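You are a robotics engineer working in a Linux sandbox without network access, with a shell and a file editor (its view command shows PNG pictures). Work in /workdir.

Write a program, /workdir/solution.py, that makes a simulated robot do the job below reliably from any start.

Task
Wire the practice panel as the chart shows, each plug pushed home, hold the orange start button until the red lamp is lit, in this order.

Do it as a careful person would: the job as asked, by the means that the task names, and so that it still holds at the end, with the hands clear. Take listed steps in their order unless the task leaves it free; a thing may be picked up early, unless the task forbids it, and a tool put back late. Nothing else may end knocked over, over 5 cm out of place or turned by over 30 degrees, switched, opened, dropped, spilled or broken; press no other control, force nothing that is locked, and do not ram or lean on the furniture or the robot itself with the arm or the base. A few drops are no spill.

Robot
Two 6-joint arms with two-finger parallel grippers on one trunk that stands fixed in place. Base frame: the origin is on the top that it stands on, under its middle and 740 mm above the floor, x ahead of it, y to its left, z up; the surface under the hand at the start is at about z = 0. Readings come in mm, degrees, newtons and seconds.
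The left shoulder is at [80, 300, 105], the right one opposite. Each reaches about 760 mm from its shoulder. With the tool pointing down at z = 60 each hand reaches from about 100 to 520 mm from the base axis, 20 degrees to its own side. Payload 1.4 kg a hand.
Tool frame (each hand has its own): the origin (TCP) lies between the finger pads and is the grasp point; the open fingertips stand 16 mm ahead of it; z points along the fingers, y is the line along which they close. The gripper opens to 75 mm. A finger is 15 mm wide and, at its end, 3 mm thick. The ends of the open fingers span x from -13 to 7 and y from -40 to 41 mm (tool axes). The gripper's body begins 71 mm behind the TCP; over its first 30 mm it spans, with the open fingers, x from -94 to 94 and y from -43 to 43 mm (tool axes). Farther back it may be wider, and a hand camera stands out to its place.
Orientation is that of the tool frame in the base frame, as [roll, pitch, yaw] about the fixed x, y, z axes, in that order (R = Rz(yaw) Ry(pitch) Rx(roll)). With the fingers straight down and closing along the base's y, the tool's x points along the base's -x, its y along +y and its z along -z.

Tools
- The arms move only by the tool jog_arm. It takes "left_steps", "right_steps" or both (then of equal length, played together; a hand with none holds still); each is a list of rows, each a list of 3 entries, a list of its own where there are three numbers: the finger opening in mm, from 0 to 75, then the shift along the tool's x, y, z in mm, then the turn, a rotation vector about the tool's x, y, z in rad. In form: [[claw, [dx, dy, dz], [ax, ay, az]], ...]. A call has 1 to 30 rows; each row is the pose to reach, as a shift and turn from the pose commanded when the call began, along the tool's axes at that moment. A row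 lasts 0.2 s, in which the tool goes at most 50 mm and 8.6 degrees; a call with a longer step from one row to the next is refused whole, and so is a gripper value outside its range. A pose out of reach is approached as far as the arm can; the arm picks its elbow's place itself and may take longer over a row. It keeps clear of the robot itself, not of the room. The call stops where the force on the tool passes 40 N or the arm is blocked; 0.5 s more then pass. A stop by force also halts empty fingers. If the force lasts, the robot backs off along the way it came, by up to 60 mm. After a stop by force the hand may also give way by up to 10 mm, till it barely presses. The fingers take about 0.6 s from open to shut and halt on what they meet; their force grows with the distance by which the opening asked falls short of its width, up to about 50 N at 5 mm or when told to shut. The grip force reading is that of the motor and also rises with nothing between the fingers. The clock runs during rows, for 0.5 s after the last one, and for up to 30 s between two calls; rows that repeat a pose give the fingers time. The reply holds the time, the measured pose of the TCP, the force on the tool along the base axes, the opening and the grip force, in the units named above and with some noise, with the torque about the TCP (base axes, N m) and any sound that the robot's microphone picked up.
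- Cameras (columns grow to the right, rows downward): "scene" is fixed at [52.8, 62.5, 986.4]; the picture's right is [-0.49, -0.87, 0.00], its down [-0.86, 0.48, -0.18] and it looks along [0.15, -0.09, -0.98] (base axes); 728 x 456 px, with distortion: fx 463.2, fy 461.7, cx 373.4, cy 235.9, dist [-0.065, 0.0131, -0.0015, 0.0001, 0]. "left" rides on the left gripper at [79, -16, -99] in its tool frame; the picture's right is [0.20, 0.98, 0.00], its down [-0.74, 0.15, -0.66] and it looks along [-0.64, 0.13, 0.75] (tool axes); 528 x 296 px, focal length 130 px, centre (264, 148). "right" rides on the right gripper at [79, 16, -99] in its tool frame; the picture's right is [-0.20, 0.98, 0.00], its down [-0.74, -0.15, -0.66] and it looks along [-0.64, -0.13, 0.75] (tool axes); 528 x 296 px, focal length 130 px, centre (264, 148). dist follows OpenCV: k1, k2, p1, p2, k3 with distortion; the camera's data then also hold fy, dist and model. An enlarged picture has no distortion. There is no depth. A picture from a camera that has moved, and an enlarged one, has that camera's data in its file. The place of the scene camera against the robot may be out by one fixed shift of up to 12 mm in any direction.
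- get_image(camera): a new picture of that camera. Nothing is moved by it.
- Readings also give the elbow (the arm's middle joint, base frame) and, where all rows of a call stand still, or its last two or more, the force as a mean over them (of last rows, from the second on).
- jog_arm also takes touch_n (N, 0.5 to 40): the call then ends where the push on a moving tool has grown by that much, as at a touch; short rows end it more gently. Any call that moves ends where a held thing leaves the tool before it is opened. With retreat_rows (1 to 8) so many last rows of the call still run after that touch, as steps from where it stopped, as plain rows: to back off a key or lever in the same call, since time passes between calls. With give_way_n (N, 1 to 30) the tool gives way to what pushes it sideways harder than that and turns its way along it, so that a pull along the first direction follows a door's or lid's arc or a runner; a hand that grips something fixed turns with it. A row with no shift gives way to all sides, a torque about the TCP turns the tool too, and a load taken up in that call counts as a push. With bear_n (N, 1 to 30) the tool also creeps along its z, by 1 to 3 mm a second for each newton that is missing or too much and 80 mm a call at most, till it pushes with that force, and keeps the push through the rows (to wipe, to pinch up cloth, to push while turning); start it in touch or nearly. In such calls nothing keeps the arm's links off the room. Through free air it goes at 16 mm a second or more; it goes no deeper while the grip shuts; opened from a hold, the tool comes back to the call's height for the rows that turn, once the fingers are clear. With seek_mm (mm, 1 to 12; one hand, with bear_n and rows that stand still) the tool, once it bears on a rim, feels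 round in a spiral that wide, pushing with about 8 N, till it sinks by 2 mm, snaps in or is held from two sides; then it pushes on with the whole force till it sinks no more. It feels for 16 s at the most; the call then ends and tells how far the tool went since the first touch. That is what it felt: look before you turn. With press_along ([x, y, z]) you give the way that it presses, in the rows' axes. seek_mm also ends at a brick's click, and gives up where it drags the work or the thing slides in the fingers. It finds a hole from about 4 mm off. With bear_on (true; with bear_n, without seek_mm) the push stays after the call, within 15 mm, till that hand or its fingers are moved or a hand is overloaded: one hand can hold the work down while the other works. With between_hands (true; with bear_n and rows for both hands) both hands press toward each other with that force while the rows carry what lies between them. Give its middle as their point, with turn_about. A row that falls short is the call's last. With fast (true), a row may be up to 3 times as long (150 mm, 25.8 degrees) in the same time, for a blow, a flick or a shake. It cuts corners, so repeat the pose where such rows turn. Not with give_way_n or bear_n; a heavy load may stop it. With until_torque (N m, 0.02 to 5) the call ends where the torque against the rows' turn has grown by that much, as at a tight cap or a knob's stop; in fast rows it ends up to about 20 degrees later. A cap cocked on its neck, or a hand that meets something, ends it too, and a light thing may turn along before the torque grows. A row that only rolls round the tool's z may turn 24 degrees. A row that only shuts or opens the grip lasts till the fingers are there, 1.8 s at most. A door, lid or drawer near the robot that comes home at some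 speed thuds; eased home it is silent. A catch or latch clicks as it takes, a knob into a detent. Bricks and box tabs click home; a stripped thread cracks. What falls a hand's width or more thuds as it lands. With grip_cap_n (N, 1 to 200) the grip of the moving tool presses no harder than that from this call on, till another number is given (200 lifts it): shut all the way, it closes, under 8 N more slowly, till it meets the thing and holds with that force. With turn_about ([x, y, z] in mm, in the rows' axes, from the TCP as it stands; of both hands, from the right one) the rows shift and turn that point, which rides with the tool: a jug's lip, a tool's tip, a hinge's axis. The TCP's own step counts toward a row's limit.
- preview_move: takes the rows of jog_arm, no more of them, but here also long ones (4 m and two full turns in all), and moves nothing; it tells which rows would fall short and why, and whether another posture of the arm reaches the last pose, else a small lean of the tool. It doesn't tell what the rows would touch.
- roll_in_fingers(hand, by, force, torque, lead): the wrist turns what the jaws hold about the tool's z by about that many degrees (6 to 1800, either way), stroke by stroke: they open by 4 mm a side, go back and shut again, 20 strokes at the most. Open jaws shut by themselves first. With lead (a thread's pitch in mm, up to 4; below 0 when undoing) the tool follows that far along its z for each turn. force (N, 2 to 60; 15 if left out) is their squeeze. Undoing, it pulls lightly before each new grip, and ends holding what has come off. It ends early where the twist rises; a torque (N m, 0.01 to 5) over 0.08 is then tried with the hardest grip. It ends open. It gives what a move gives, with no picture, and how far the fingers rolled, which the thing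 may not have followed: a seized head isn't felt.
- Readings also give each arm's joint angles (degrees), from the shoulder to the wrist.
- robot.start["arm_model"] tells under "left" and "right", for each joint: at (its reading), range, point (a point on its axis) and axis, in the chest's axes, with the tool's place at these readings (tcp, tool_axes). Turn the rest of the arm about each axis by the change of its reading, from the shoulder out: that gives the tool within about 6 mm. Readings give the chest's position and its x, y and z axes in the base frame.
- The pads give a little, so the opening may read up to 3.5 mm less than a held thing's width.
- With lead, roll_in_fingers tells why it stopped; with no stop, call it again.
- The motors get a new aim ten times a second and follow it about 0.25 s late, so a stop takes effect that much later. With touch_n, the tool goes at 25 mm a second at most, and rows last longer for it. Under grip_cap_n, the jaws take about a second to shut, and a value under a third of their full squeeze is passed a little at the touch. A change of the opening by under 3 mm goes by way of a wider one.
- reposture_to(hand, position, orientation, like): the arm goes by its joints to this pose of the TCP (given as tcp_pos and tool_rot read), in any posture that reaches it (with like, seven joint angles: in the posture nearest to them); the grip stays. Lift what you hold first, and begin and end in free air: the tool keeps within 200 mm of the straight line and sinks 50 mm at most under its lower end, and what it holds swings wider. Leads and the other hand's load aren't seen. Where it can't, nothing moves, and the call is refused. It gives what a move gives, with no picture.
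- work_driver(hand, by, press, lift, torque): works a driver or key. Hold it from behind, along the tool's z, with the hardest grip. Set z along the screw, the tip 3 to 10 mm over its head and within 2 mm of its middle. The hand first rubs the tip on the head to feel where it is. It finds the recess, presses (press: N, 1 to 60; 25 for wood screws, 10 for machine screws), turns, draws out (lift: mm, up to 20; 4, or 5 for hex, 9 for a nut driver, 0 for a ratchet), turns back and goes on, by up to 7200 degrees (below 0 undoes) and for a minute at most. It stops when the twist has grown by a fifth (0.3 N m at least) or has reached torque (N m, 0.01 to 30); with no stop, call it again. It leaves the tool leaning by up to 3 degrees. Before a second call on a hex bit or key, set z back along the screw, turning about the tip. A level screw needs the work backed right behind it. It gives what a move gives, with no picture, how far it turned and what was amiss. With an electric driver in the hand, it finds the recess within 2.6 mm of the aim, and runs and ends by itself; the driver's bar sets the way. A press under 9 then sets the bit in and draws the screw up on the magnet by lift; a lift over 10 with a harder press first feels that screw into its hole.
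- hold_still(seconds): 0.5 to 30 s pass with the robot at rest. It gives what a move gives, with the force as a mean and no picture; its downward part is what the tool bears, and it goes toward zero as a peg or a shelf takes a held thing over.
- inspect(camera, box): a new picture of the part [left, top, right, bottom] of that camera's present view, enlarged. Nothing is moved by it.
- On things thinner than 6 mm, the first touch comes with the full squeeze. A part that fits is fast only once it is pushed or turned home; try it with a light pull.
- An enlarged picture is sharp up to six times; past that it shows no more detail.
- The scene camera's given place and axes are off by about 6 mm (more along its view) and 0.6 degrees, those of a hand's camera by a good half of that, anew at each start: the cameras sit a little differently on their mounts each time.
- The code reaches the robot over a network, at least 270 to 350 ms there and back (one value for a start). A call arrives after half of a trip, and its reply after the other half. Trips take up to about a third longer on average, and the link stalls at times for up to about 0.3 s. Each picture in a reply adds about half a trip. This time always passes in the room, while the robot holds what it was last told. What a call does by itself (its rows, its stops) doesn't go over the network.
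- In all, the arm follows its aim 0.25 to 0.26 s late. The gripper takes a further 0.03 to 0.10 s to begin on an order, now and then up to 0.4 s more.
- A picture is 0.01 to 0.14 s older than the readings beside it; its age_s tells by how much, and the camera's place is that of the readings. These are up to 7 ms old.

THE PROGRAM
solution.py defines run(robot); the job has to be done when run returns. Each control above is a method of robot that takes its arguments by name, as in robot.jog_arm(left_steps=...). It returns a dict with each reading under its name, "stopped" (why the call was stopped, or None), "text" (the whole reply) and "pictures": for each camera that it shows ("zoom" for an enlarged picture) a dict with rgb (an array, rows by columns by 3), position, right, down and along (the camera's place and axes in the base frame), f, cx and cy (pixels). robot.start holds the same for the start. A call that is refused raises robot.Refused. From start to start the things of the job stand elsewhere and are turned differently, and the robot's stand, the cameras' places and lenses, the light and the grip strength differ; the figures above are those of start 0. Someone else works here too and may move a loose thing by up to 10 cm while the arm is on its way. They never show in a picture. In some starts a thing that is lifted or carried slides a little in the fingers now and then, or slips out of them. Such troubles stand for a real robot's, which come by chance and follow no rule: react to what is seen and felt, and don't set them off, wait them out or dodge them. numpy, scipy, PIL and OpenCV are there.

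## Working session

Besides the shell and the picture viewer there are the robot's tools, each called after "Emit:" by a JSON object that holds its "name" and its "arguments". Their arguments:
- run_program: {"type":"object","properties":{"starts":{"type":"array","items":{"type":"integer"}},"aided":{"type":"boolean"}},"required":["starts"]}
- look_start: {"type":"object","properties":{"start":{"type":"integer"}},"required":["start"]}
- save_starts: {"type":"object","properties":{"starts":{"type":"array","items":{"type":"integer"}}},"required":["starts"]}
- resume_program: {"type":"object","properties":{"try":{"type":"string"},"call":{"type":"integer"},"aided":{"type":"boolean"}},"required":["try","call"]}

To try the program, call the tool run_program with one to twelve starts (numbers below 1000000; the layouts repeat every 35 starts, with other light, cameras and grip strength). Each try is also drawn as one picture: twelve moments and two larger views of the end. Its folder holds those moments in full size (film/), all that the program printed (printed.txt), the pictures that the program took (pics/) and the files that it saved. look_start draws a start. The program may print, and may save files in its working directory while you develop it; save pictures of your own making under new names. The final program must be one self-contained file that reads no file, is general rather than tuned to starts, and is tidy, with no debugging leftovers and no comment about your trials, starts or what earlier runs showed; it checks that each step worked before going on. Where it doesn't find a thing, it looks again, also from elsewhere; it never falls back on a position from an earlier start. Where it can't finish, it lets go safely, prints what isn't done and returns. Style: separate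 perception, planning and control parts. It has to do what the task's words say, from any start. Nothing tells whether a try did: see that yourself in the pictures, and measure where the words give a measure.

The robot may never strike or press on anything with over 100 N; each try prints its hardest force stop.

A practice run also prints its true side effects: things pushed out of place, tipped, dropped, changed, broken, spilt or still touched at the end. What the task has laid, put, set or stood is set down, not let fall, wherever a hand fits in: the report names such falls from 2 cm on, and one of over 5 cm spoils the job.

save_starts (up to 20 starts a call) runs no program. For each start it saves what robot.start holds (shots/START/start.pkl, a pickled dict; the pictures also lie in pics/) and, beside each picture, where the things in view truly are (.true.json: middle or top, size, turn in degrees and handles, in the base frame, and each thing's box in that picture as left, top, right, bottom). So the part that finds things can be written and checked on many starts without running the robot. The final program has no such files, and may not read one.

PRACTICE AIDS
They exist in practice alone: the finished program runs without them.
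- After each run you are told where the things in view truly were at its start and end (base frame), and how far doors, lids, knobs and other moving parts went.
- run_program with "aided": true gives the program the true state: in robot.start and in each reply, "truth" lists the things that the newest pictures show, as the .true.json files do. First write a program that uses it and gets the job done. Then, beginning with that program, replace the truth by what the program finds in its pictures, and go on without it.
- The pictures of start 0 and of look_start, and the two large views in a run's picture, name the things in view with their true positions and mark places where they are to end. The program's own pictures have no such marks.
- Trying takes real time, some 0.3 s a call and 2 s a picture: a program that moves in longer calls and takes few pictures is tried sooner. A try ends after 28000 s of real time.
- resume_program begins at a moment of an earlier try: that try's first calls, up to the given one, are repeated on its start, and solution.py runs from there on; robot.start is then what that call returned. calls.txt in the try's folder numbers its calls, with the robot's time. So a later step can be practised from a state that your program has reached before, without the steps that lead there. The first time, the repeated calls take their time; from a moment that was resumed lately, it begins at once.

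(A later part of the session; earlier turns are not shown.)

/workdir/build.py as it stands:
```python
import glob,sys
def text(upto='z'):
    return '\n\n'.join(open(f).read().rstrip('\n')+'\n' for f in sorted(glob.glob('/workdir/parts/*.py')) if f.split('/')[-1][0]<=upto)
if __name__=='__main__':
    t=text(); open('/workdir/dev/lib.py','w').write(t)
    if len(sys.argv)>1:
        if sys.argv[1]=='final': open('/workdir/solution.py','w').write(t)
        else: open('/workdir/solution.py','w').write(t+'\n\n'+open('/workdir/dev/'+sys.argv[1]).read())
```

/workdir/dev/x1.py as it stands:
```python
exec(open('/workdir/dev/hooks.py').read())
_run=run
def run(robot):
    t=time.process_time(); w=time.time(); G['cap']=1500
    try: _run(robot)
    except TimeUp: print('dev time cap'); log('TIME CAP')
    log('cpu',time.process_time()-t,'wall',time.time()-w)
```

```bash
cd /workdir && cat parts/i_job.py; cat dev/hooks.py; cat dev/show.py; python build.py x1.py
```

```text
# ======================================================================================================
# The job
# ======================================================================================================

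SIDES = ('left', 'right')
SCENE_DOUBT, HAND_DOUBT = (0.7, 12.0), (4.0, 20.0)
SEARCH_SPOTS = np.array([(x, side * y, 0.0) for side in (1, -1) for x, y in
                         [(0, 70), (-20, 210), (-150, 90), (140, 130), (-170, 260), (-40, 380), (130, 330), (-170, 410)]])
MOST_SETBACKS = 18


@dataclass
class Step:
    """A plan for one plug: a worker takes it, and plugs it in or lays it where the plugger can take it."""
    cost: float
    failures: int
    worker: Worker
    plugger: Worker
    plug: np.ndarray
    grasp: Choice
    socket: str


class Job:
    def __init__(self, robot):
        self.rig, self.workers, self.wiring, self.lamp_lit = Rig(robot), [], None, False
        self.room = self.scene = None
        self.doubtful, self.sounds_heeded = set(), 0
        self.last_seen, self.failed_steps, self.setbacks = {}, [], []

    # --- Getting to know the place ---

    def find_robot_pose(self):
        """The robot's pose in the panel's frame. If no camera finds the panel, the arms are drawn up."""
        for _ in range(4):
            for camera, doubt in zip(('scene', *SIDES), (SCENE_DOUBT, HAND_DOUBT, HAND_DOUBT)):
                picture = self.rig.picture(camera)
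                place = find_panel(View(picture, camera_pose(picture), doubt))
                if place is not None:
                    return inv(place)
            for arm in (Arm(self.rig, name, IDENTITY) for name in SIDES):
                arm.move([arm.q + [0, -12, 0, 0, 0, 0]], 0.5)
        raise Setback('the panel was not found')

    def look_down(self, points):
        """An enlarged view from the scene camera."""
        return View(self.rig.picture('scene', self.scene, points), self.scene.pose, SCENE_DOUBT)

    def note_chart(self, view):
        place, wiring = read_chart(view)
        self.room.chart = place if self.room.chart is None else self.room.chart
        self.wiring = self.wiring or wiring

    def study_chart(self):
        """Read the chart with the scene camera, or else with the hands' cameras from several places."""
        for attempt in range(3):
            if self.room.chart is None:
                sheet = cube(np.mean(CHART_ZONE, 0), np.ptp(CHART_ZONE, axis=0) / 2)
            else:
                sheet = apply(self.room.chart, [on_chart(x, y) for x in (-100, 100) for y in (-170, 170)])
            self.note_chart(self.look_down(sheet))
            for worker in self.workers:
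                choices = worker.planner.outlooks(sheet.mean(0), [230.0, 290.0], 40, (55, 70, 85)) if self.wiring is None else []
                for choice in worker.planner.unlike(choices, 3)[attempt:attempt + 1]:
                    with suppress(Setback):
                        worker.travel(choice.tool, WIDE_OPEN)
                        self.note_chart(worker.arm.look(sheet))
                    worker.rest()
            if self.wiring:
                return
        raise Setback('the chart could not be read')

    def survey(self):
        robot_pose, picture = self.find_robot_pose(), self.rig.start['pictures']['scene']
        self.room, self.scene = Room(robot_pose[:3, 3]), View(picture, robot_pose @ camera_pose(picture), SCENE_DOUBT)
        locate_on_panel(self.scene)
        self.note_chart(self.scene)
        left, right = (Arm(self.rig, name, robot_pose) for name in SIDES)
        self.workers = [Worker(self.room, left, right), Worker(self.room, right, left)]
        for worker, partner in zip(self.workers, self.workers[::-1]):
            worker.partner = partner
            worker.rest()
        for worker in self.workers:
            worker.calibrate()
            worker.rest()
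        if self.wiring is None:
            self.study_chart()

    # --- Finding the loose plugs ---

    def loose_plugs(self, views, colour):
        plugs = []
        sightings = sum((find_lying_plugs(view, colour, unlikely_pixels(view, self.room)) for view in views), [])
        for sighting in sorted(sightings, key=lambda s: -s.worth):
            if all(length(sighting.middle - other.middle) > 10 for other in plugs):
                plugs.append(sighting)
        return [sighting.pose for sighting in plugs]

    def search_from_above(self):
        views = [self.look_down(cube(np.array([-20, y, 0]), [230, 250, 0])) for y in (200, -200)]
        found = {colour: self.loose_plugs(views, colour) for colour in self.open_leads()}
        self.last_seen.update({colour: plugs for colour, plugs in found.items() if plugs})
        return found

    def search_spot(self, spot, colour):
        """Look at a spot with a hand's camera. On and beside the panel, where a plug may hang or lean, from several sides."""
        options = [(worker, worker.planner.outlooks(spot, [130.0, 180.0], 35)) for worker in self.workers]
        worker, choices = min(options, key=lambda option: option[1][0].cost if option[1] else np.inf)
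        near_panel, choices, views = self.room.solid_distance(spot) < 100, worker.planner.unlike(choices, 3), []
        worker.partner.rest()
        for choice in choices if near_panel else choices[self.setbacks.count(colour) % max(len(choices), 1):][:1]:
            with suppress(Setback):
                worker.travel(choice.tool, WIDE_OPEN)
                views.append(worker.sight(cube(spot + 30 * UP, [110, 110, 30])))
        pairs = sorted(combinations(views, 2), key=lambda pair: abs(angle_between(pair[0].eye - spot, pair[1].eye - spot) - 55))
        for pair in pairs[:2]:
            sightings = find_plugs_in_space(pair, colour, self.room, spot)
            if sightings:
                return [sighting.pose for sighting in sightings]
        return self.loose_plugs(views, colour)

    def search_by_hand(self, colour):
        """Look over the table with the hands' cameras, beginning near where the lead was last."""
        known = [plug[:3, 3] for plug in self.last_seen.get(colour, [])] + [top_of(socket) for socket in self.wiring[colour]]
        try:
            for spot in sorted(SEARCH_SPOTS, key=lambda spot: length(spot - known).min() + length(spot - known[0]) / 2):
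                plugs = self.search_spot(spot, colour)
                if plugs:
                    self.last_seen[colour] = plugs
                    return plugs
            return []
        finally:
            self.clear_hands()

    # --- Wiring ---

    def open_sockets(self, colour):
        return [socket for socket in self.wiring[colour] if socket not in self.room.seated]

    def open_leads(self):
        """The leads that are still to be wired, from right to left: a finished lead's loop hangs over the sockets near it."""
        return sorted(filter(self.open_sockets, self.wiring), key=lambda c: np.mean([SOCKETS[s][1] for s in self.open_sockets(c)]))

    def anchor(self, colour):
        return next((top_of(socket) + BOOT_END * UP for socket in self.wiring[colour] if socket in self.room.seated), None)

    def far_end(self, colour, plug, plugs):
        ends = [self.anchor(colour)] + [apply(other, [0, 0, -BOOT_END]) for other in plugs if other is not plug]
        return next((end for end in ends if end is not None), plug[:3, 3])

    def choose_step(self, colour, plugs, others):
        """The cheapest way to get one of the plugs into a socket. The nearer plug and the nearer socket come first."""
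        steps = []
        reaches = {(plugger, socket): plugger.planner.insertions(held_plug(BEST_GRIP_ANGLE), socket, self.anchor(colour))[:1]
                   for plugger in self.workers for socket in self.open_sockets(colour)}
        for worker, plug in product(self.workers, plugs):
            failures = sum(who is worker and length(where - plug[:3, 3]) < 12 for who, where in self.failed_steps)
            grasps = worker.planner.grasps(plug, [other for other in others if length(other[:3, 3] - plug[:3, 3]) > 12])
            for (plugger, socket), insertions in reaches.items():
                if grasps and insertions:
                    far = length(np.mean(plugs, 0)[:3, 3] - top_of(socket)) / 10 + self.room.solid_distance(plug[:3, 3]) / 40
                    cost = grasps[0].cost + insertions[0].cost + far + 8 * failures + 12 * (plugger is not worker)
                    steps.append(Step(cost, failures, worker, plugger, plug, grasps[0], socket))
        return min(steps, key=lambda step: step.cost, default=None)

    def hand_over(self, worker, taker, near, others=()):
        """Lay the held plug on the table where the taker can take it well."""
        def cost(berth):
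            grasps = taker.planner.grasps(frame(berth.way, UP, np.r_[(berth.tool @ worker.held)[:2, 3], PLUG_RADIUS]))
            return berth.cost + (grasps[0].cost if grasps else 50)
        berths = worker.planner.berths(worker.held, near, others, worker.anchor)
        if not berths:
            raise Setback(f'there is no place to lay the {worker.colour} plug down')
        worker.lay_down(min(berths[:60:2], key=cost))

    def clear_hands(self, others=()):
        """Leave the hands empty and out of the way, whatever they were doing."""
        for worker in sorted(self.workers, key=lambda worker: not worker.watching):
            if worker.held is not None:
                with suppress(Setback):
                    self.hand_over(worker, worker, worker.arm.tool[:3, 3], others)
            if worker.arm.opening < RELEASE_OPENING:
                worker.let_go()
            with suppress(Setback):
                worker.rest()

    def find_step(self, colour):
        """Find the lead's loose plugs and plan for one. Gives the step and the poses of all other loose plugs."""
        found = self.search_from_above()
        step = self.choose_step(colour, found[colour], sum(found.values(), []))
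        if step is None or step.failures >= 2:
            found[colour] = self.search_by_hand(colour)
            step = self.choose_step(colour, found[colour], sum(found.values(), []))
        if step is None and found[colour]:
            raise Setback(f'no {colour} plug lies where a hand can take it')
        if step is None:
            self.doubtful.update(self.open_sockets(colour))
            raise Setback(f'no loose {colour} plug was found')
        worker = step.worker
        worker.colour, worker.anchor, worker.far_end = colour, self.anchor(colour), self.far_end(colour, step.plug, found[colour])
        return step, [other for other in sum(found.values(), []) if length(other[:3, 3] - step.plug[:3, 3]) > 12]

    def wire_one(self, colour):
        """Get one more plug of a lead into its socket, or at least to a better place."""
        step, others = self.find_step(colour)
        try:
            step.worker.pick(step.plug, step.grasp)
            if step.plugger is not step.worker:
                self.hand_over(step.worker, step.plugger, top_of(step.socket), others)
            elif not step.worker.insert(step.socket):
                self.doubtful.add(step.socket)
        except Setback:
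            self.failed_steps.append((step.worker, step.plug[:3, 3]))
            if step.worker.held is None and length(step.worker.arm.tool[:2, 3] - top_of(step.socket)[:2]) < 25:
                self.doubtful.add(step.socket)
            raise
        finally:
            self.clear_hands(others)

    def check_socket(self, socket):
        """See whether the right plug is home in a socket, and push it home if it stands out."""
        colour = next(colour for colour, pair in self.wiring.items() if socket in pair)
        self.room.seated.pop(socket, None)
        reaches = [(worker, worker.planner.insertions(held_plug(BEST_GRIP_ANGLE), socket)) for worker in self.workers]
        worker = min(reaches, key=lambda reach: reach[1][0].cost if reach[1] else np.inf)[0]
        worker.colour = colour
        try:
            rise = worker.examine(socket)
            if rise is not None and rise < HOME_TOLERANCE:
                self.room.seated[socket] = colour
            elif rise is not None:
                self.lamp_lit = False
                if not worker.reseat(socket, rise):
                    raise Setback(f'the {colour} plug is not home in socket {socket}')
            self.doubtful.remove(socket)
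        finally:
            self.clear_hands()

    def heed_sounds(self):
        """A plug that comes out of its socket pops."""
        if self.rig.heard('pop', self.sounds_heeded):
            self.doubtful.update(self.room.seated)
        self.sounds_heeded = len(self.rig.sounds)

    # --- Starting the circuit ---

    def start_circuit(self):
        presses = [(worker, press) for worker in self.workers for press in
                   worker.planner.unlike(worker.planner.presses(top_of('START'), top_of('RUN')), 2)]
        if not presses:
            raise Setback('no hand reaches the start button')
        worker, press = sorted(presses, key=lambda option: option[1].cost)[self.setbacks.count('button') % len(presses)]
        try:
            self.lamp_lit = worker.hold_start(press)
        finally:
            self.clear_hands()
        if not self.lamp_lit:
            self.doubtful.update(self.room.seated)
            raise Setback('the red lamp did not light')

    # --- The whole ---

    def due_tasks(self):
        """What is to be done, by name. The button comes only when the wiring is whole."""
        tasks = {socket: partial(self.check_socket, socket) for socket in sorted(self.doubtful)}
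        tasks.update({colour: partial(self.wire_one, colour) for colour in self.open_leads()
                      if not self.doubtful & set(self.open_sockets(colour))})
        self.lamp_lit &= not self.open_leads()
        return tasks if tasks or self.lamp_lit else {'button': self.start_circuit}

    def work(self):
        """Do one task after another, putting off those that keep failing, until all is done or too much has gone wrong."""
        for _ in range(60):
            self.heed_sounds()
            tasks = self.due_tasks()
            if not tasks or len(self.setbacks) >= MOST_SETBACKS:
                return
            name = min(tasks, key=lambda name: self.setbacks.count(name) // 3)
            try:
                tasks[name]()
            except Setback as setback:
                print(f'Setback: {setback}.')
                self.setbacks.append(name)

    def report(self):
        if self.wiring is None:
            return 'Not done: nothing is wired and the start button was not pressed.'
        missing = [f'{colour} plug in {socket}' for colour in self.wiring for socket in self.wiring[colour]
                   if socket in self.doubtful or socket not in self.room.seated]
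        missing += [] if self.lamp_lit else ['start button held until the red lamp is lit']
        return f"Not done: {', '.join(missing)}." if missing else 'Done: the panel is wired and the red lamp was lit.'


def run(robot):
    job = Job(robot)
    try:
        job.survey()
        job.work()
    except Setback as setback:
        print(f'Stopped: {setback}.')
    print(job.report())
# dev-only logging hooks
import pickle,time,sys
np.set_printoptions(precision=1,suppress=True,linewidth=200)
G={'n':0,'ws':[]}
class TimeUp(Exception): pass
def log(*a):
    rig=G.get('rig')
    with open('log.txt','a') as f: print('[%d %.0fs]'%(G['n'],rig.readings['time'] if rig else 0),*[('%.1f'%x if isinstance(x,(float,np.floating)) else x) for x in a],file=f)
def setup(job):
    G.update(job=job,rig=job.rig); t=job.rig.start.get('truth')
    if t:
        b=[x for x in t if x['name']=='orange start button']; l=[x for x in t if x['name']=='red run lamp']
        if b and l:
            R=turn(UP,np.float64(l[0]['yaw']+90)); G['W']=inv(pose(R,np.array(b[0]['centre'])*[1,1,0]-R@[48,-25,0]))
def true_poses(c):
    out=[]
    for t in G['rig'].readings.get('truth') or []:
        if t['name']==c+' plug' and 'W' in G:
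            a=np.radians(90-t.get('tilt',90)); d=heading(t['yaw']-90.)*np.cos(a)-np.sin(a)*UP; out.append(G['W']@frame(d,UP if a<1.4 else [0,1,0],np.array(t['centre'])+8*d))
    return out
def brief(p): return np.r_[apply(p,[0,0,-8.]),bearing(p[:3,2]),np.degrees(np.arcsin(-p[2,2]))].round().astype(int).tolist()
def true_plugs(c): return [brief(p) for p in true_poses(c)]
def record(kind,view,w,colour=None):
    room=G['job'].room
    d=dict(kind=kind,n=G['n'],f=view.f,centre=view.centre,pose=view.pose.copy(),doubt=view.doubt,seated=dict(room.seated),chart=room.chart,true={c:true_poses(c) for c in LEAD_COLOURS},colour=colour)
    if w is not None: d.update(arm=w.arm.name,q=w.arm.q,seat=w.arm.model.seat,held=w.held,tool=w.arm.tool,colour=w.colour,gap=w.arm.gap)
    d['rgb']=cv2.imencode('.jpg',view.rgb,[cv2.IMWRITE_JPEG_QUALITY,97,cv2.IMWRITE_JPEG_SAMPLING_FACTOR,cv2.IMWRITE_JPEG_SAMPLING_FACTOR_444])[1]
    with open('views.pkl','ab') as f: pickle.dump(d,f)
def snapshot():
    job=G['job']; d={k:v for k,v in job.__dict__.items() if k not in('rig','workers','failed_steps')}
    d['workers']=[({k:v for k,v in w.__dict__.items() if k not in('room','arm','planner','partner')},dict(w.arm.model.__dict__,kinematics=None),w.arm.lead,w.arm.opening) for w in job.workers]
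    d['room']=dict(job.room.__dict__); d['scene']=job.scene.pose; d['W']=G.get('W')
    with open('states.pkl','ab') as f: pickle.dump((G['n'],d),f)
_call=Rig.call
def call(self,control,**a):
    if self.readings['time']>G.get('cap',1e9): raise TimeUp()
    G['rig']=self; r=_call(self,control,**a); G['n']+=1
    extra=[l.replace('the commanded pose','cp')[:90] for l in r['text'].split('\n') if not l.startswith(('left_','right_','time','chest','stops so far')) and 'joints allow' not in l and control not in('inspect','get_image','hold_still')]
    if extra: log('  !',extra)
    return r
Rig.call=call
def worker_of(arm): return [w for w in G['job'].workers if w.arm is arm][0]
_look=Arm.look
def look(self,points=None):
    v=_look(self,points); f=sys._getframe(1); kind=f.f_code.co_name
    if kind!='sight': record(kind,v,worker_of(self))
    return v
Arm.look=look
_sight=Worker.sight
def sight(self,points):
    v=_sight(self,points); f=sys._getframe(1)
    while f.f_code.co_name.startswith('<'): f=f.f_back
    kind=f.f_code.co_name+('_side' if self.watching else '')
    record(kind,v,self)
    if not v.located: log('  no panel',kind)
    return v
Worker.sight=sight
_look2=Arm.look_at_hand
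def look_at_hand(self,points):
    v=_look2(self,points); record(sys._getframe(1).f_code.co_name,v,worker_of(self)); return v
Arm.look_at_hand=look_at_hand
def wrap(cls,name,after=None,before=None):
    f=getattr(cls,name)
    def g(self,*a,**k):
        if before: before(self,*a,**k)
        r=f(self,*a,**k)
        if after: after(self,r,*a,**k)
        return r
    g.__name__=name; setattr(cls,name,g)
def held_text(h): return 'ang %.1f back %.1f sunk %.1f'%(grip_angle(h),*grip_place(h))
_learn=ArmModel.learn
def learn(self,q,camera):
    d=change_between(self.tool(q),camera@inv(self.seat)); _learn(self,q,camera)
    if np.abs(d[3:]).max()>4 and len(self.sightings)>3: log('  learn',d)
ArmModel.learn=learn
wrap(Job,'__init__',lambda s,r,*a:setup(s))
wrap(Job,'survey',lambda s,r:[log('CAL',w.arm.name,len(w.arm.model.sightings),w.arm.model.errors,np.array(w.seats).tolist() if len(w.seats)!=2 else w.seats[0]) for w in s.workers])
wrap(Job,'look_down',lambda s,r,*a:record('scene',r,None))
wrap(Job,'heed_sounds',before=lambda s:snapshot())
wrap(Job,'choose_step',lambda s,r,c,plugs,o:log('STEP',c,[brief(p) for p in plugs],'true',true_plugs(c),'->',r and (r.worker.arm.name,r.plugger.arm.name,r.socket,brief(r.plug)[:2],'cost %.1f grasp %.1f open %.0f angle %.0f'%(r.cost,r.grasp.cost,r.grasp.opening,grip_angle(inv(r.grasp.tool)@r.plug)))))
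wrap(Job,'search_by_hand',before=lambda s,c:log('HANDSEARCH',c))
wrap(Job,'study_chart',before=lambda s:log('STUDY CHART'))
wrap(Job,'check_socket',before=lambda s,c:log('CHECK',c))
wrap(Worker,'examine',lambda s,r,*a:log('  examined',a,r,true_plugs(s.colour)))
wrap(Worker,'watch',lambda s,r,*a:log('  watch',s.watching,'eye',s.arm.camera[:3,3]-top_of(a[0]),'side %.2f'%abs(unit(s.arm.camera[:3,3]-top_of(a[0]))@s.partner.arm.tool[:3,1]),'holder az %.0f'%bearing(s.partner.arm.camera[:3,3]-top_of(a[0]))))
wrap(Worker,'grip',lambda s,r,*a:log('  grip',held_text(s.held),'at',s.arm.tool[:3,3]))
wrap(Worker,'reseat',lambda s,r,*a:log('RESEATED',a,r,true_plugs(s.colour)))
_fs=find_standing_plug
def find_standing_plug(*a):
    r=_fs(*a); log('  rise',r); return r
_fh=find_held_plug
def find_held_plug(views,*a):
    r=_fh(views,*a); G['nv']=len(views); return r
wrap(Worker,'lay_down',lambda s,r,*a:log('LAID',s.arm.tool[:3,3],true_plugs(s.colour)))
wrap(Worker,'sight_lying',lambda s,r,*a:log('  lying',brief(r[0]),'others',len(r[1]),'true',true_plugs(s.colour)))
def after_held(s,r,*a):
    G['held']='None' if r is None else held_text(r.pose)+' y%.1f b%.2f p%.2f v%d'%(r.pose[1,3],r.body,r.pin,G['nv'])
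    if not a: log('  held',G['held'],'gap',s.arm.gap)
wrap(Worker,'sight_held',after_held)
def after_socket(s,r,*a):
    est=s.arm.tool@s.held; c=apply(est,[0,0,-8.]); t=min(true_poses(s.colour),key=lambda p:length(p[:3,3]-c),default=None); tx=''
    if t is not None:
        ray=unit(c-s.arm.camera[:3,3]); tx='| err %s truelean %.0f'%(c-apply(t,[0,0,-8.]),angle_between(t[:3,2],-UP))
    log('  socket off',r,'lean',angle_between(est[:3,2],-UP),G['held'],tx)
wrap(Worker,'sight_socket',after_socket)
wrap(Worker,'pivot',lambda s,r,*a:log('pivoted',s.arm.tool[:3,3],true_plugs(s.colour)))
wrap(Worker,'insert',lambda s,r,*a:log('INSERTED',a[0],r,true_plugs(s.colour)))
wrap(Worker,'plug_in',lambda s,r,*a:r or log('PLUG_IN FAILED'))
wrap(Worker,'push_home',lambda s,r,*a:r or log('PUSH FAILED'))
_lit=is_lit
def is_lit(a,b):
    r=_lit(a,b); log('LAMP',np.round(a,2).tolist(),np.round(b,2).tolist(),r); return r
_move=Arm.move
def move(self,waypoints,pace=1.0,pressing=False,**o):
    r=_move(self,waypoints,pace,pressing,**o)
    if pressing: log('  press: lead',self.tool[:3,3]-self.model.tool(self.unloaded)[:3,3],'at',self.tool[:3,3],'F',np.array(self.rig.readings[self.name+'_contact_force']),'T',np.round(self.rig.readings[self.name+'_torque'],2).tolist())
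    return r
Arm.move=move
_init=Setback.__init__
def sinit(self,*a): _init(self,*a); log('  (raise)',*a)
Setback.__init__=sinit
from u2 import *
V=views(sys.argv[1]); cols=int(sys.argv[2]); a=sys.argv[3]
if ',' in a: w=[int(x) for x in a.split(',') if x]; V=[d for d in V if d['n'] in w]
elif a.isdigit(): V=[d for d in V if int(a)<=d['n']<=int(sys.argv[4])]
else: V=[d for d in V if d['kind']==a][:24]
sheet([mkview(d).rgb for d in V],cols,['%d %s'%(d['n'],d['kind']) for d in V])
```

Emit:
{"name": "run_program", "arguments": {"starts": [8,15,34,11,0,2,30,23], "aided": true}}

```text
start 8: the program ran to its end; ended at 1052 s after 569 calls; force stops 0; side effects: none; picture: runs/024_start8/film.png
truly, at the start (base frame, mm): red lead middle [393.0, 377.0, 3.0]; red plug middle [272.0, 378.0, 6.0], turned -79.0 degrees; red plug middle [281.0, 331.0, 6.0], turned -79.0 degrees; yellow lead middle [410.0, 294.0, 3.0]; yellow plug middle [292.0, 269.0, 6.0], turned -67.0 degrees; yellow plug middle [310.0, 225.0, 6.0], turned -67.0 degrees; green lead middle [415.0, -205.0, 3.0]; green plug middle [305.0, -186.0, 6.0], turned -90.0 degrees; green plug middle [305.0, -234.0, 6.0], turned -90.0 degrees; blue lead middle [321.0, -269.0, 3.0]; blue plug middle [206.0, -223.0, 6.0], turned -95.0 degrees; blue plug middle [202.0, -271.0, 6.0], turned -95.0 degrees; orange start button middle [333.0, -15.0, 62.0], slid to -0.0 (shut 0.0, open 4.0); red run lamp middle [333.0, -65.0, 58.0], turned -90.0 degrees; red pointer knob middle [400.0, 445.0, 16.0], turned -90.0 degrees; steel thumb nut middle [315.0, 485.0, 7.0], turned -90.0 degrees
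truly, at the end (base frame, mm): red lead middle [347.0, 77.0, 85.0]; red plug middle [297.0, 86.0, 63.0], turned -157.0 degrees; red plug middle [297.0, 132.0, 63.0], turned -129.0 degrees; yellow lead middle [257.0, -12.0, 103.0]; yellow plug middle [277.0, -15.0, 63.0], turned 136.0 degrees; yellow plug middle [237.0, 86.0, 63.0], turned -141.0 degrees; green lead middle [238.0, 15.0, 105.0]; green plug middle [277.0, -65.0, 63.0], turned -40.0 degrees; green plug middle [233.0, -15.0, 63.0], turned -31.0 degrees; blue lead middle [250.0, 51.0, 94.0]; blue plug middle [233.0, -65.0, 63.0], turned -61.0 degrees; blue plug middle [237.0, 132.0, 63.0], turned -10.0 degrees; orange start button middle [333.0, -15.0, 62.0], slid to -0.0 (shut 0.0, open 4.0); red run lamp middle [333.0, -65.0, 58.0], turned -90.0 degrees; white cam middle [245.0, 485.0, 7.0], turned -87.0 degrees; white cam middle [245.0, 545.0, 7.0], turned -102.0 degrees
truly, parts that move: orange start button slides from 0 (shut) to 4 (open) mm: -0 at the start, -0 to 4 on the way, -0 at the end; orange jog button slides from 0 (shut) to 4 (open) mm: -0 at the start, -0 to -0 on the way, -0 at the end
Done: the panel is wired and the red lamp was lit.

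start 15: the program ran to its end; ended at 1109 s after 557 calls; force stops 0; side effects: none; picture: runs/024_start15/film.png
truly, at the start (base frame, mm): red lead middle [402.0, 399.0, 3.0]; red plug middle [279.0, 385.0, 6.0], turned -68.0 degrees; red plug middle [297.0, 340.0, 6.0], turned -68.0 degrees; yellow lead middle [337.0, 190.0, 3.0]; yellow plug middle [233.0, 243.0, 6.0], turned -113.0 degrees; yellow plug middle [214.0, 199.0, 6.0], turned -113.0 degrees; green lead middle [231.0, -262.0, 3.0]; green plug middle [155.0, -167.0, 6.0], turned -130.0 degrees; green plug middle [124.0, -203.0, 6.0], turned -130.0 degrees; blue lead middle [308.0, -320.0, 4.0]; blue plug middle [184.0, -304.0, 6.0], turned -91.0 degrees; blue plug middle [195.0, -351.0, 6.0], turned -86.0 degrees; orange start button middle [333.0, -15.0, 62.0], slid to -0.0 (shut 0.0, open 4.0); red run lamp middle [333.0, -65.0, 58.0], turned -90.0 degrees; red pointer knob middle [400.0, 445.0, 16.0], turned -90.0 degrees; steel thumb nut middle [315.0, 485.0, 7.0], turned -90.0 degrees
truly, at the end (base frame, mm): red lead middle [346.0, 80.0, 89.0]; red plug middle [297.0, 86.0, 63.0], turned -116.0 degrees; red plug middle [297.0, 132.0, 63.0], turned -129.0 degrees; yellow lead middle [215.0, -7.0, 124.0]; yellow plug middle [237.0, 86.0, 63.0], turned -141.0 degrees; yellow plug middle [277.0, -15.0, 63.0], turned -45.0 degrees; green lead middle [296.0, 4.0, 89.0]; green plug middle [277.0, -65.0, 63.0], turned -51.0 degrees; green plug middle [233.0, -15.0, 63.0], turned 4.0 degrees; blue lead middle [282.0, 43.0, 103.0]; blue plug middle [233.0, -65.0, 63.0], turned -12.0 degrees; blue plug middle [237.0, 132.0, 63.0], turned -14.0 degrees; orange start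 button middle [333.0, -15.0, 62.0], slid to -0.0 (shut 0.0, open 4.0); red run lamp middle [333.0, -65.0, 58.0], turned -90.0 degrees; white cam middle [245.0, 485.0, 7.0], turned -87.0 degrees; white cam middle [245.0, 545.0, 7.0], turned -102.0 degrees
truly, parts that move: orange start button slides from 0 (shut) to 4 (open) mm: -0 at the start, -0 to 4 on the way, -0 at the end; orange jog button slides from 0 (shut) to 4 (open) mm: -0 at the start, -0 to -0 on the way, -0 at the end
Done: the panel is wired and the red lamp was lit.

start 34: the program ran to its end; ended at 1477 s after 866 calls; force stops 0; side effects: none; picture: runs/024_start34/film.png
truly, at the start (base frame, mm): red lead middle [353.0, 325.0, 3.0]; red plug middle [234.0, 353.0, 6.0], turned -92.0 degrees; red plug middle [233.0, 305.0, 6.0], turned -92.0 degrees; yellow lead middle [268.0, 200.0, 3.0]; yellow plug middle [149.0, 226.0, 6.0], turned -91.0 degrees; yellow plug middle [149.0, 178.0, 6.0], turned -91.0 degrees; green lead middle [286.0, -258.0, 3.0]; green plug middle [195.0, -178.0, 6.0], turned -120.0 degrees; green plug middle [171.0, -220.0, 6.0], turned -120.0 degrees; blue lead middle [476.0, -323.0, 3.0]; blue plug middle [367.0, -263.0, 6.0], turned -101.0 degrees; blue plug middle [361.0, -316.0, 6.0], turned -96.0 degrees; orange start button middle [333.0, -15.0, 62.0], slid to -0.0 (shut 0.0, open 4.0); red run lamp middle [333.0, -65.0, 58.0], turned -90.0 degrees; red pointer knob middle [400.0, 445.0, 16.0], turned -90.0 degrees; steel thumb nut middle [315.0, 485.0, 7.0], turned -90.0 degrees
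truly, at the end (base frame, mm): red lead middle [351.0, 90.0, 77.0]; red plug middle [297.0, 86.0, 63.0], turned -159.0 degrees; red plug middle [297.0, 132.0, 63.0], turned -119.0 degrees; yellow lead middle [309.0, 25.0, 89.0]; yellow plug middle [237.0, 86.0, 63.0], turned -139.0 degrees; yellow plug middle [277.0, -15.0, 63.0], turned -47.0 degrees; green lead middle [297.0, 5.0, 88.0]; green plug middle [277.0, -65.0, 63.0], turned -39.0 degrees; green plug middle [233.0, -15.0, 63.0], turned -31.0 degrees; blue lead middle [218.0, 70.0, 128.0]; blue plug middle [237.0, 132.0, 63.0], turned 169.0 degrees; blue plug middle [233.0, -65.0, 65.0], turned -48.0 degrees; orange start button middle [333.0, -15.0, 62.0], slid to -0.0 (shut 0.0, open 4.0); red run lamp middle [333.0, -65.0, 58.0], turned -90.0 degrees; white cam middle [245.0, 485.0, 7.0], turned -87.0 degrees; white cam middle [245.0, 545.0, 7.0], turned -102.0 degrees
truly, parts that move: orange start button slides from 0 (shut) to 4 (open) mm: -0 at the start, -0 to 4 on the way, -0 at the end; orange jog button slides from 0 (shut) to 4 (open) mm: -0 at the start, -0 to -0 on the way, -0 at the end
Setback: the blue plug does not go into socket 0 V.
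Done: the panel is wired and the red lamp was lit.

start 11: the program ran to its end; ended at 1504 s after 652 calls; force stops 0; side effects: none; picture: runs/024_start11/film.png
truly, at the start (base frame, mm): red lead middle [288.0, 273.0, 5.0]; red plug middle [207.0, 365.0, 6.0], turned -127.0 degrees; red plug middle [179.0, 326.0, 6.0], turned -128.0 degrees; yellow lead middle [263.0, 291.0, 3.0]; yellow plug middle [150.0, 248.0, 6.0], turned -58.0 degrees; yellow plug middle [175.0, 207.0, 6.0], turned -59.0 degrees; green lead middle [292.0, -196.0, 4.0]; green plug middle [168.0, -177.0, 6.0], turned -71.0 degrees; green plug middle [183.0, -223.0, 6.0], turned -71.0 degrees; blue lead middle [425.0, -201.0, 3.0]; blue plug middle [316.0, -256.0, 6.0], turned -51.0 degrees; blue plug middle [346.0, -294.0, 6.0], turned -52.0 degrees; orange start button middle [333.0, -15.0, 62.0], slid to -0.0 (shut 0.0, open 4.0); red run lamp middle [333.0, -65.0, 58.0], turned -90.0 degrees; red pointer knob middle [400.0, 445.0, 16.0], turned -90.0 degrees; steel thumb nut middle [315.0, 485.0, 7.0], turned -90.0 degrees
truly, at the end (base frame, mm): red lead middle [350.0, 83.0, 84.0]; red plug middle [297.0, 86.0, 63.0], turned -113.0 degrees; red plug middle [297.0, 132.0, 63.0], turned -129.0 degrees; yellow lead middle [265.0, -15.0, 97.0]; yellow plug middle [277.0, -15.0, 66.0], turned -178.0 degrees; yellow plug middle [237.0, 86.0, 63.0], turned -139.0 degrees; green lead middle [241.0, -53.0, 76.0]; green plug middle [233.0, -15.0, 63.0], turned -162.0 degrees; green plug middle [277.0, -65.0, 63.0], turned -39.0 degrees; blue lead middle [256.0, -49.0, 73.0]; blue plug middle [163.0, -44.0, 17.0], turned 56.0 degrees; blue plug middle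 [233.0, -65.0, 65.0], turned -55.0 degrees; orange start button middle [333.0, -15.0, 62.0], slid to -0.0 (shut 0.0, open 4.0); red run lamp middle [333.0, -65.0, 58.0], turned -90.0 degrees; white cam middle [245.0, 485.0, 7.0], turned -87.0 degrees; white cam middle [245.0, 545.0, 7.0], turned -102.0 degrees
truly, parts that move: orange start button slides from 0 (shut) to 4 (open) mm: -0 at the start, -0 to -0 on the way, -0 at the end; orange jog button slides from 0 (shut) to 4 (open) mm: -0 at the start, -0 to -0 on the way, -0 at the end
Setback: the blue plug is not home in socket RUN X2.
Setback: the blue plug is not home in socket RUN X2.
Setback: the blue plug is not home in socket RUN X2.
Setback: the yellow plug is not home in socket START 13.
Setback: the yellow plug is not home in socket START 13.
Setback: the yellow plug is not home in socket START 13.
Setback: no blue plug lies under the right hand.
Setback: the blue plug does not lie still.
Setback: the right hand cannot take the blue plug where it lies.
Setback: the blue plug is not home in socket RUN X2.
Setback: the blue plug is not home in socket RUN X2.
dev time cap

start 0: the program ran to its end; ended at 1257 s after 584 calls; force stops 0; side effects: none; picture: runs/024_start0/film.png
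truly, at the start (base frame, mm): red lead middle [332.0, 326.0, 3.0]; red plug middle [214.0, 358.0, 6.0], turned -116.0 degrees; yellow lead middle [103.0, 97.0, 58.0]; yellow plug middle [103.0, 123.0, 6.0], turned -93.0 degrees; yellow plug middle [100.0, 75.0, 6.0], turned -93.0 degrees; green lead middle [178.0, -120.0, 41.0]; green plug middle [80.0, -97.0, 6.0], turned -90.0 degrees; green plug middle [79.0, -145.0, 6.0], turned -90.0 degrees; blue lead middle [266.0, -225.0, 3.0]; blue plug middle [147.0, -204.0, 6.0], turned -88.0 degrees; blue plug middle [148.0, -252.0, 6.0], turned -88.0 degrees; orange start button middle [283.0, -15.0, 62.0], slid to -0.0 (shut 0.0, open 4.0); red run lamp middle [283.0, -65.0, 58.0], turned -90.0 degrees; red pointer knob middle [350.0, 445.0, 16.0], turned -90.0 degrees; wiring chart middle [525.0, -73.0, 133.0], turned -94.0 degrees; orange collar middle [365.0, 520.0, 11.0], turned -90.0 degrees
truly, at the end (base frame, mm): red lead middle [263.0, 61.0, 88.0]; red plug middle [247.0, 86.0, 63.0], turned -116.0 degrees; red plug middle [247.0, 132.0, 63.0], turned -120.0 degrees; yellow lead middle [159.0, 19.0, 60.0]; yellow plug middle [187.0, 86.0, 63.0], turned -63.0 degrees; yellow plug middle [227.0, -15.0, 63.0], turned -164.0 degrees; green lead middle [220.0, 14.0, 95.0]; green plug middle [227.0, -65.0, 63.0], turned -116.0 degrees; green plug middle [183.0, -15.0, 63.0], turned -34.0 degrees; blue lead middle [206.0, 34.0, 85.0]; blue plug middle [183.0, -65.0, 63.0], turned -8.0 degrees; blue plug middle [187.0, 132.0, 63.0], turned -27.0 degrees; orange start button middle [283.0, -15.0, 62.0], slid to -0.0 (shut 0.0, open 4.0); red run lamp middle [283.0, -65.0, 58.0], turned -90.0 degrees; white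 cam middle [195.0, 485.0, 7.0], turned -87.0 degrees; white cam middle [195.0, 545.0, 7.0], turned -102.0 degrees
truly, parts that move: orange start button slides from 0 (shut) to 4 (open) mm: -0 at the start, -0 to 4 on the way, -0 at the end; orange jog button slides from 0 (shut) to 4 (open) mm: -0 at the start, -0 to -0 on the way, -0 at the end
Setback: no yellow plug lies under the left hand.
Setback: the right arm fell short.
Setback: no yellow plug lies under the left hand.
Setback: there is no place to turn the plug.
Done: the panel is wired and the red lamp was lit.

start 2: the program ran to its end; ended at 1180 s after 541 calls; force stops 0; side effects: none; picture: runs/024_start2/film.png
truly, at the start (base frame, mm): red lead middle [246.0, 222.0, 3.0]; red plug middle [126.0, 206.0, 6.0], turned -71.0 degrees; yellow lead middle [182.0, -54.0, 26.0]; yellow plug middle [136.0, 43.0, 6.0], turned -117.0 degrees; yellow plug middle [125.0, -1.0, 6.0], turned -103.0 degrees; green lead middle [189.0, -243.0, 5.0]; green plug middle [120.0, -167.0, 6.0], turned -79.0 degrees; green plug middle [129.0, -214.0, 6.0], turned -79.0 degrees; blue lead middle [322.0, -351.0, 3.0]; blue plug middle [207.0, -311.0, 6.0], turned -98.0 degrees; blue plug middle [201.0, -358.0, 6.0], turned -98.0 degrees; orange start button middle [333.0, -115.0, 62.0], slid to -0.0 (shut 0.0, open 4.0); red run lamp middle [333.0, -165.0, 58.0], turned -90.0 degrees; red pointer knob middle [400.0, 345.0, 16.0], turned -90.0 degrees; steel thumb nut middle [315.0, 385.0, 7.0], turned -90.0 degrees; orange collar middle [415.0, 420.0, 11.0], turned -90.0 degrees
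truly, at the end (base frame, mm): red lead middle [296.0, 40.0, 75.0]; red plug middle [297.0, 32.0, 63.0], turned -140.0 degrees; red plug middle [297.0, -14.0, 63.0], turned 51.0 degrees; yellow lead middle [307.0, -90.0, 90.0]; yellow plug middle [237.0, -14.0, 63.0], turned 5.0 degrees; yellow plug middle [277.0, -115.0, 63.0], turned -135.0 degrees; green lead middle [298.0, -126.0, 82.0]; green plug middle [277.0, -165.0, 63.0], turned 156.0 degrees; green plug middle [233.0, -115.0, 63.0], turned -72.0 degrees; blue lead middle [282.0, -53.0, 110.0]; blue plug middle [237.0, 32.0, 63.0], turned -35.0 degrees; orange start button middle [333.0, -115.0, 62.0], slid to -0.0 (shut 0.0, open 4.0); red run lamp middle [333.0, -165.0, 58.0], turned -90.0 degrees; white cam middle [245.0, 445.0, 7.0], turned -102.0 degrees; white cam middle [245.0, 385.0, 7.0], turned -87.0 degrees; steel thumb nut middle [315.0, 445.0, 7.0], turned -90.0 degrees
truly, parts that move: orange start button slides from 0 (shut) to 4 (open) mm: -0 at the start, -0 to 4 on the way, -0 at the end; orange jog button slides from 0 (shut) to 4 (open) mm: -0 at the start, -0 to -0 on the way, -0 at the end
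Setback: the yellow plug is not in the fingers.
Done: the panel is wired and the red lamp was lit.

start 30: the program ran to its end; ended at 1179 s after 554 calls; force stops 0; side effects: none; picture: runs/024_start30/film.png
truly, at the start (base frame, mm): red lead middle [202.0, 424.0, 3.0]; red plug middle [104.0, 494.0, 6.0], turned -114.0 degrees; red plug middle [84.0, 451.0, 6.0], turned -114.0 degrees; yellow lead middle [310.0, 449.0, 3.0]; yellow plug middle [193.0, 480.0, 6.0], turned -93.0 degrees; yellow plug middle [190.0, 432.0, 6.0], turned -93.0 degrees; green lead middle [189.0, 118.0, 42.0]; green plug middle [100.0, 80.0, 6.0], turned -68.0 degrees; green plug middle [118.0, 36.0, 6.0], turned -68.0 degrees; blue lead middle [254.0, 4.0, 3.0]; blue plug middle [134.0, -16.0, 6.0], turned -69.0 degrees; blue plug middle [151.0, -61.0, 6.0], turned -69.0 degrees; orange start button middle [333.0, 185.0, 62.0], slid to -0.0 (shut 0.0, open 4.0); red run lamp middle [333.0, 135.0, 58.0], turned -90.0 degrees; orange jog button middle [333.0, 237.0, 62.0], slid to -0.0 (shut 0.0, open 4.0); wiring chart middle [538.0, 279.0, 133.0], turned -87.0 degrees
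truly, at the end (base frame, mm): red lead middle [355.0, 303.0, 76.0]; red plug middle [297.0, 286.0, 63.0], turned -160.0 degrees; red plug middle [297.0, 332.0, 63.0], turned -110.0 degrees; yellow lead middle [292.0, 203.0, 88.0]; yellow plug middle [277.0, 185.0, 63.0], turned 136.0 degrees; yellow plug middle [237.0, 286.0, 63.0], turned -61.0 degrees; green lead middle [313.0, 149.0, 85.0]; green plug middle [233.0, 185.0, 63.0], turned -14.0 degrees; green plug middle [277.0, 135.0, 63.0], turned 16.0 degrees; blue lead middle [247.0, 210.0, 111.0]; blue plug middle [233.0, 135.0, 63.0], turned -9.0 degrees; blue plug middle [237.0, 332.0, 63.0], turned -30.0 degrees; orange start button middle [333.0, 185.0, 62.0], slid to -0.0 (shut 0.0, open 4.0); red run lamp middle [333.0, 135.0, 58.0], turned -90.0 degrees; white cam middle [245.0, 685.0, 7.0], turned -87.0 degrees; steel thumb nut middle [315.0, 685.0, 7.0], turned -90.0 degrees
truly, parts that move: orange start button slides from 0 (shut) to 4 (open) mm: -0 at the start, -0 to 4 on the way, -0 at the end; orange jog button slides from 0 (shut) to 4 (open) mm: -0 at the start, -0 to -0 on the way, -0 at the end
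Done: the panel is wired and the red lamp was lit.

start 23: the program ran to its end; ended at 1501 s after 761 calls; force stops 0; side effects: none; picture: runs/024_start23/film.png
truly, at the start (base frame, mm): red lead middle [480.0, 481.0, 3.0]; red plug middle [385.0, 526.0, 6.0], turned -126.0 degrees; red plug middle [357.0, 488.0, 6.0], turned -126.0 degrees; yellow lead middle [555.0, 363.0, 3.0]; yellow plug middle [483.0, 460.0, 6.0], turned -132.0 degrees; yellow plug middle [451.0, 424.0, 6.0], turned -132.0 degrees; green lead middle [324.0, 17.0, 3.0]; green plug middle [223.0, 85.0, 6.0], turned -112.0 degrees; green plug middle [205.0, 40.0, 6.0], turned -112.0 degrees; blue lead middle [65.0, 37.0, 3.0]; blue plug middle [79.0, 158.0, 6.0], turned -175.0 degrees; blue plug middle [31.0, 153.0, 6.0], turned -175.0 degrees; orange start button middle [366.0, 178.0, 62.0], slid to -0.0 (shut 0.0, open 4.0); red run lamp middle [331.0, 143.0, 58.0], turned -135.0 degrees; orange jog button middle [403.0, 215.0, 62.0], slid to -0.0 (shut 0.0, open 4.0); wiring chart middle [577.0, 15.0, 133.0], turned -131.0 degrees
truly, at the end (base frame, mm): red lead middle [476.0, 251.0, 95.0]; red plug middle [413.0, 275.0, 63.0], turned -94.0 degrees; red plug middle [445.0, 308.0, 63.0], turned -124.0 degrees; yellow lead middle [340.0, 218.0, 96.0]; yellow plug middle [327.0, 218.0, 63.0], turned 176.0 degrees; yellow plug middle [370.0, 317.0, 63.0], turned -86.0 degrees; green lead middle [345.0, 234.0, 97.0]; green plug middle [295.0, 249.0, 63.0], turned 150.0 degrees; green plug middle [291.0, 182.0, 63.0], turned -105.0 degrees; blue lead middle [201.0, 143.0, 44.0]; blue plug middle [260.0, 214.0, 63.0], turned -145.0 degrees; blue plug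 middle [33.0, 161.0, 6.0], turned -99.0 degrees; orange start button middle [366.0, 178.0, 62.0], slid to -0.0 (shut 0.0, open 4.0); red run lamp middle [331.0, 143.0, 58.0], turned -135.0 degrees; orange jog button middle [403.0, 215.0, 62.0], slid to -0.0 (shut 0.0, open 4.0); wiring chart middle [577.0, 15.0, 133.0], turned -131.0 degrees
truly, parts that move: orange start button slides from 0 (shut) to 4 (open) mm: -0 at the start, -0 to -0 on the way, -0 at the end; orange jog button slides from 0 (shut) to 4 (open) mm: -0 at the start, -0 to -0 on the way, -0 at the end
Setback: the blue plug is not in the fingers.
Setback: the blue plug is not in the fingers.
Setback: the blue plug is not in the fingers.
Setback: the blue plug is not in the fingers.
Setback: the blue plug is not in the fingers.
Setback: the blue plug is not in the fingers.
Setback: the blue plug is not in the fingers.
Setback: the blue plug is not in the fingers.
Setback: the blue plug is not in the fingers.
Setback: the blue plug is not in the fingers.
Setback: the blue plug is not in the fingers.
Setback: the blue plug is not in the fingers.
Setback: the blue plug is not in the fingers.
Setback: the blue plug is not in the fingers.
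Setback: the blue plug is not in the fingers.
dev time cap
```

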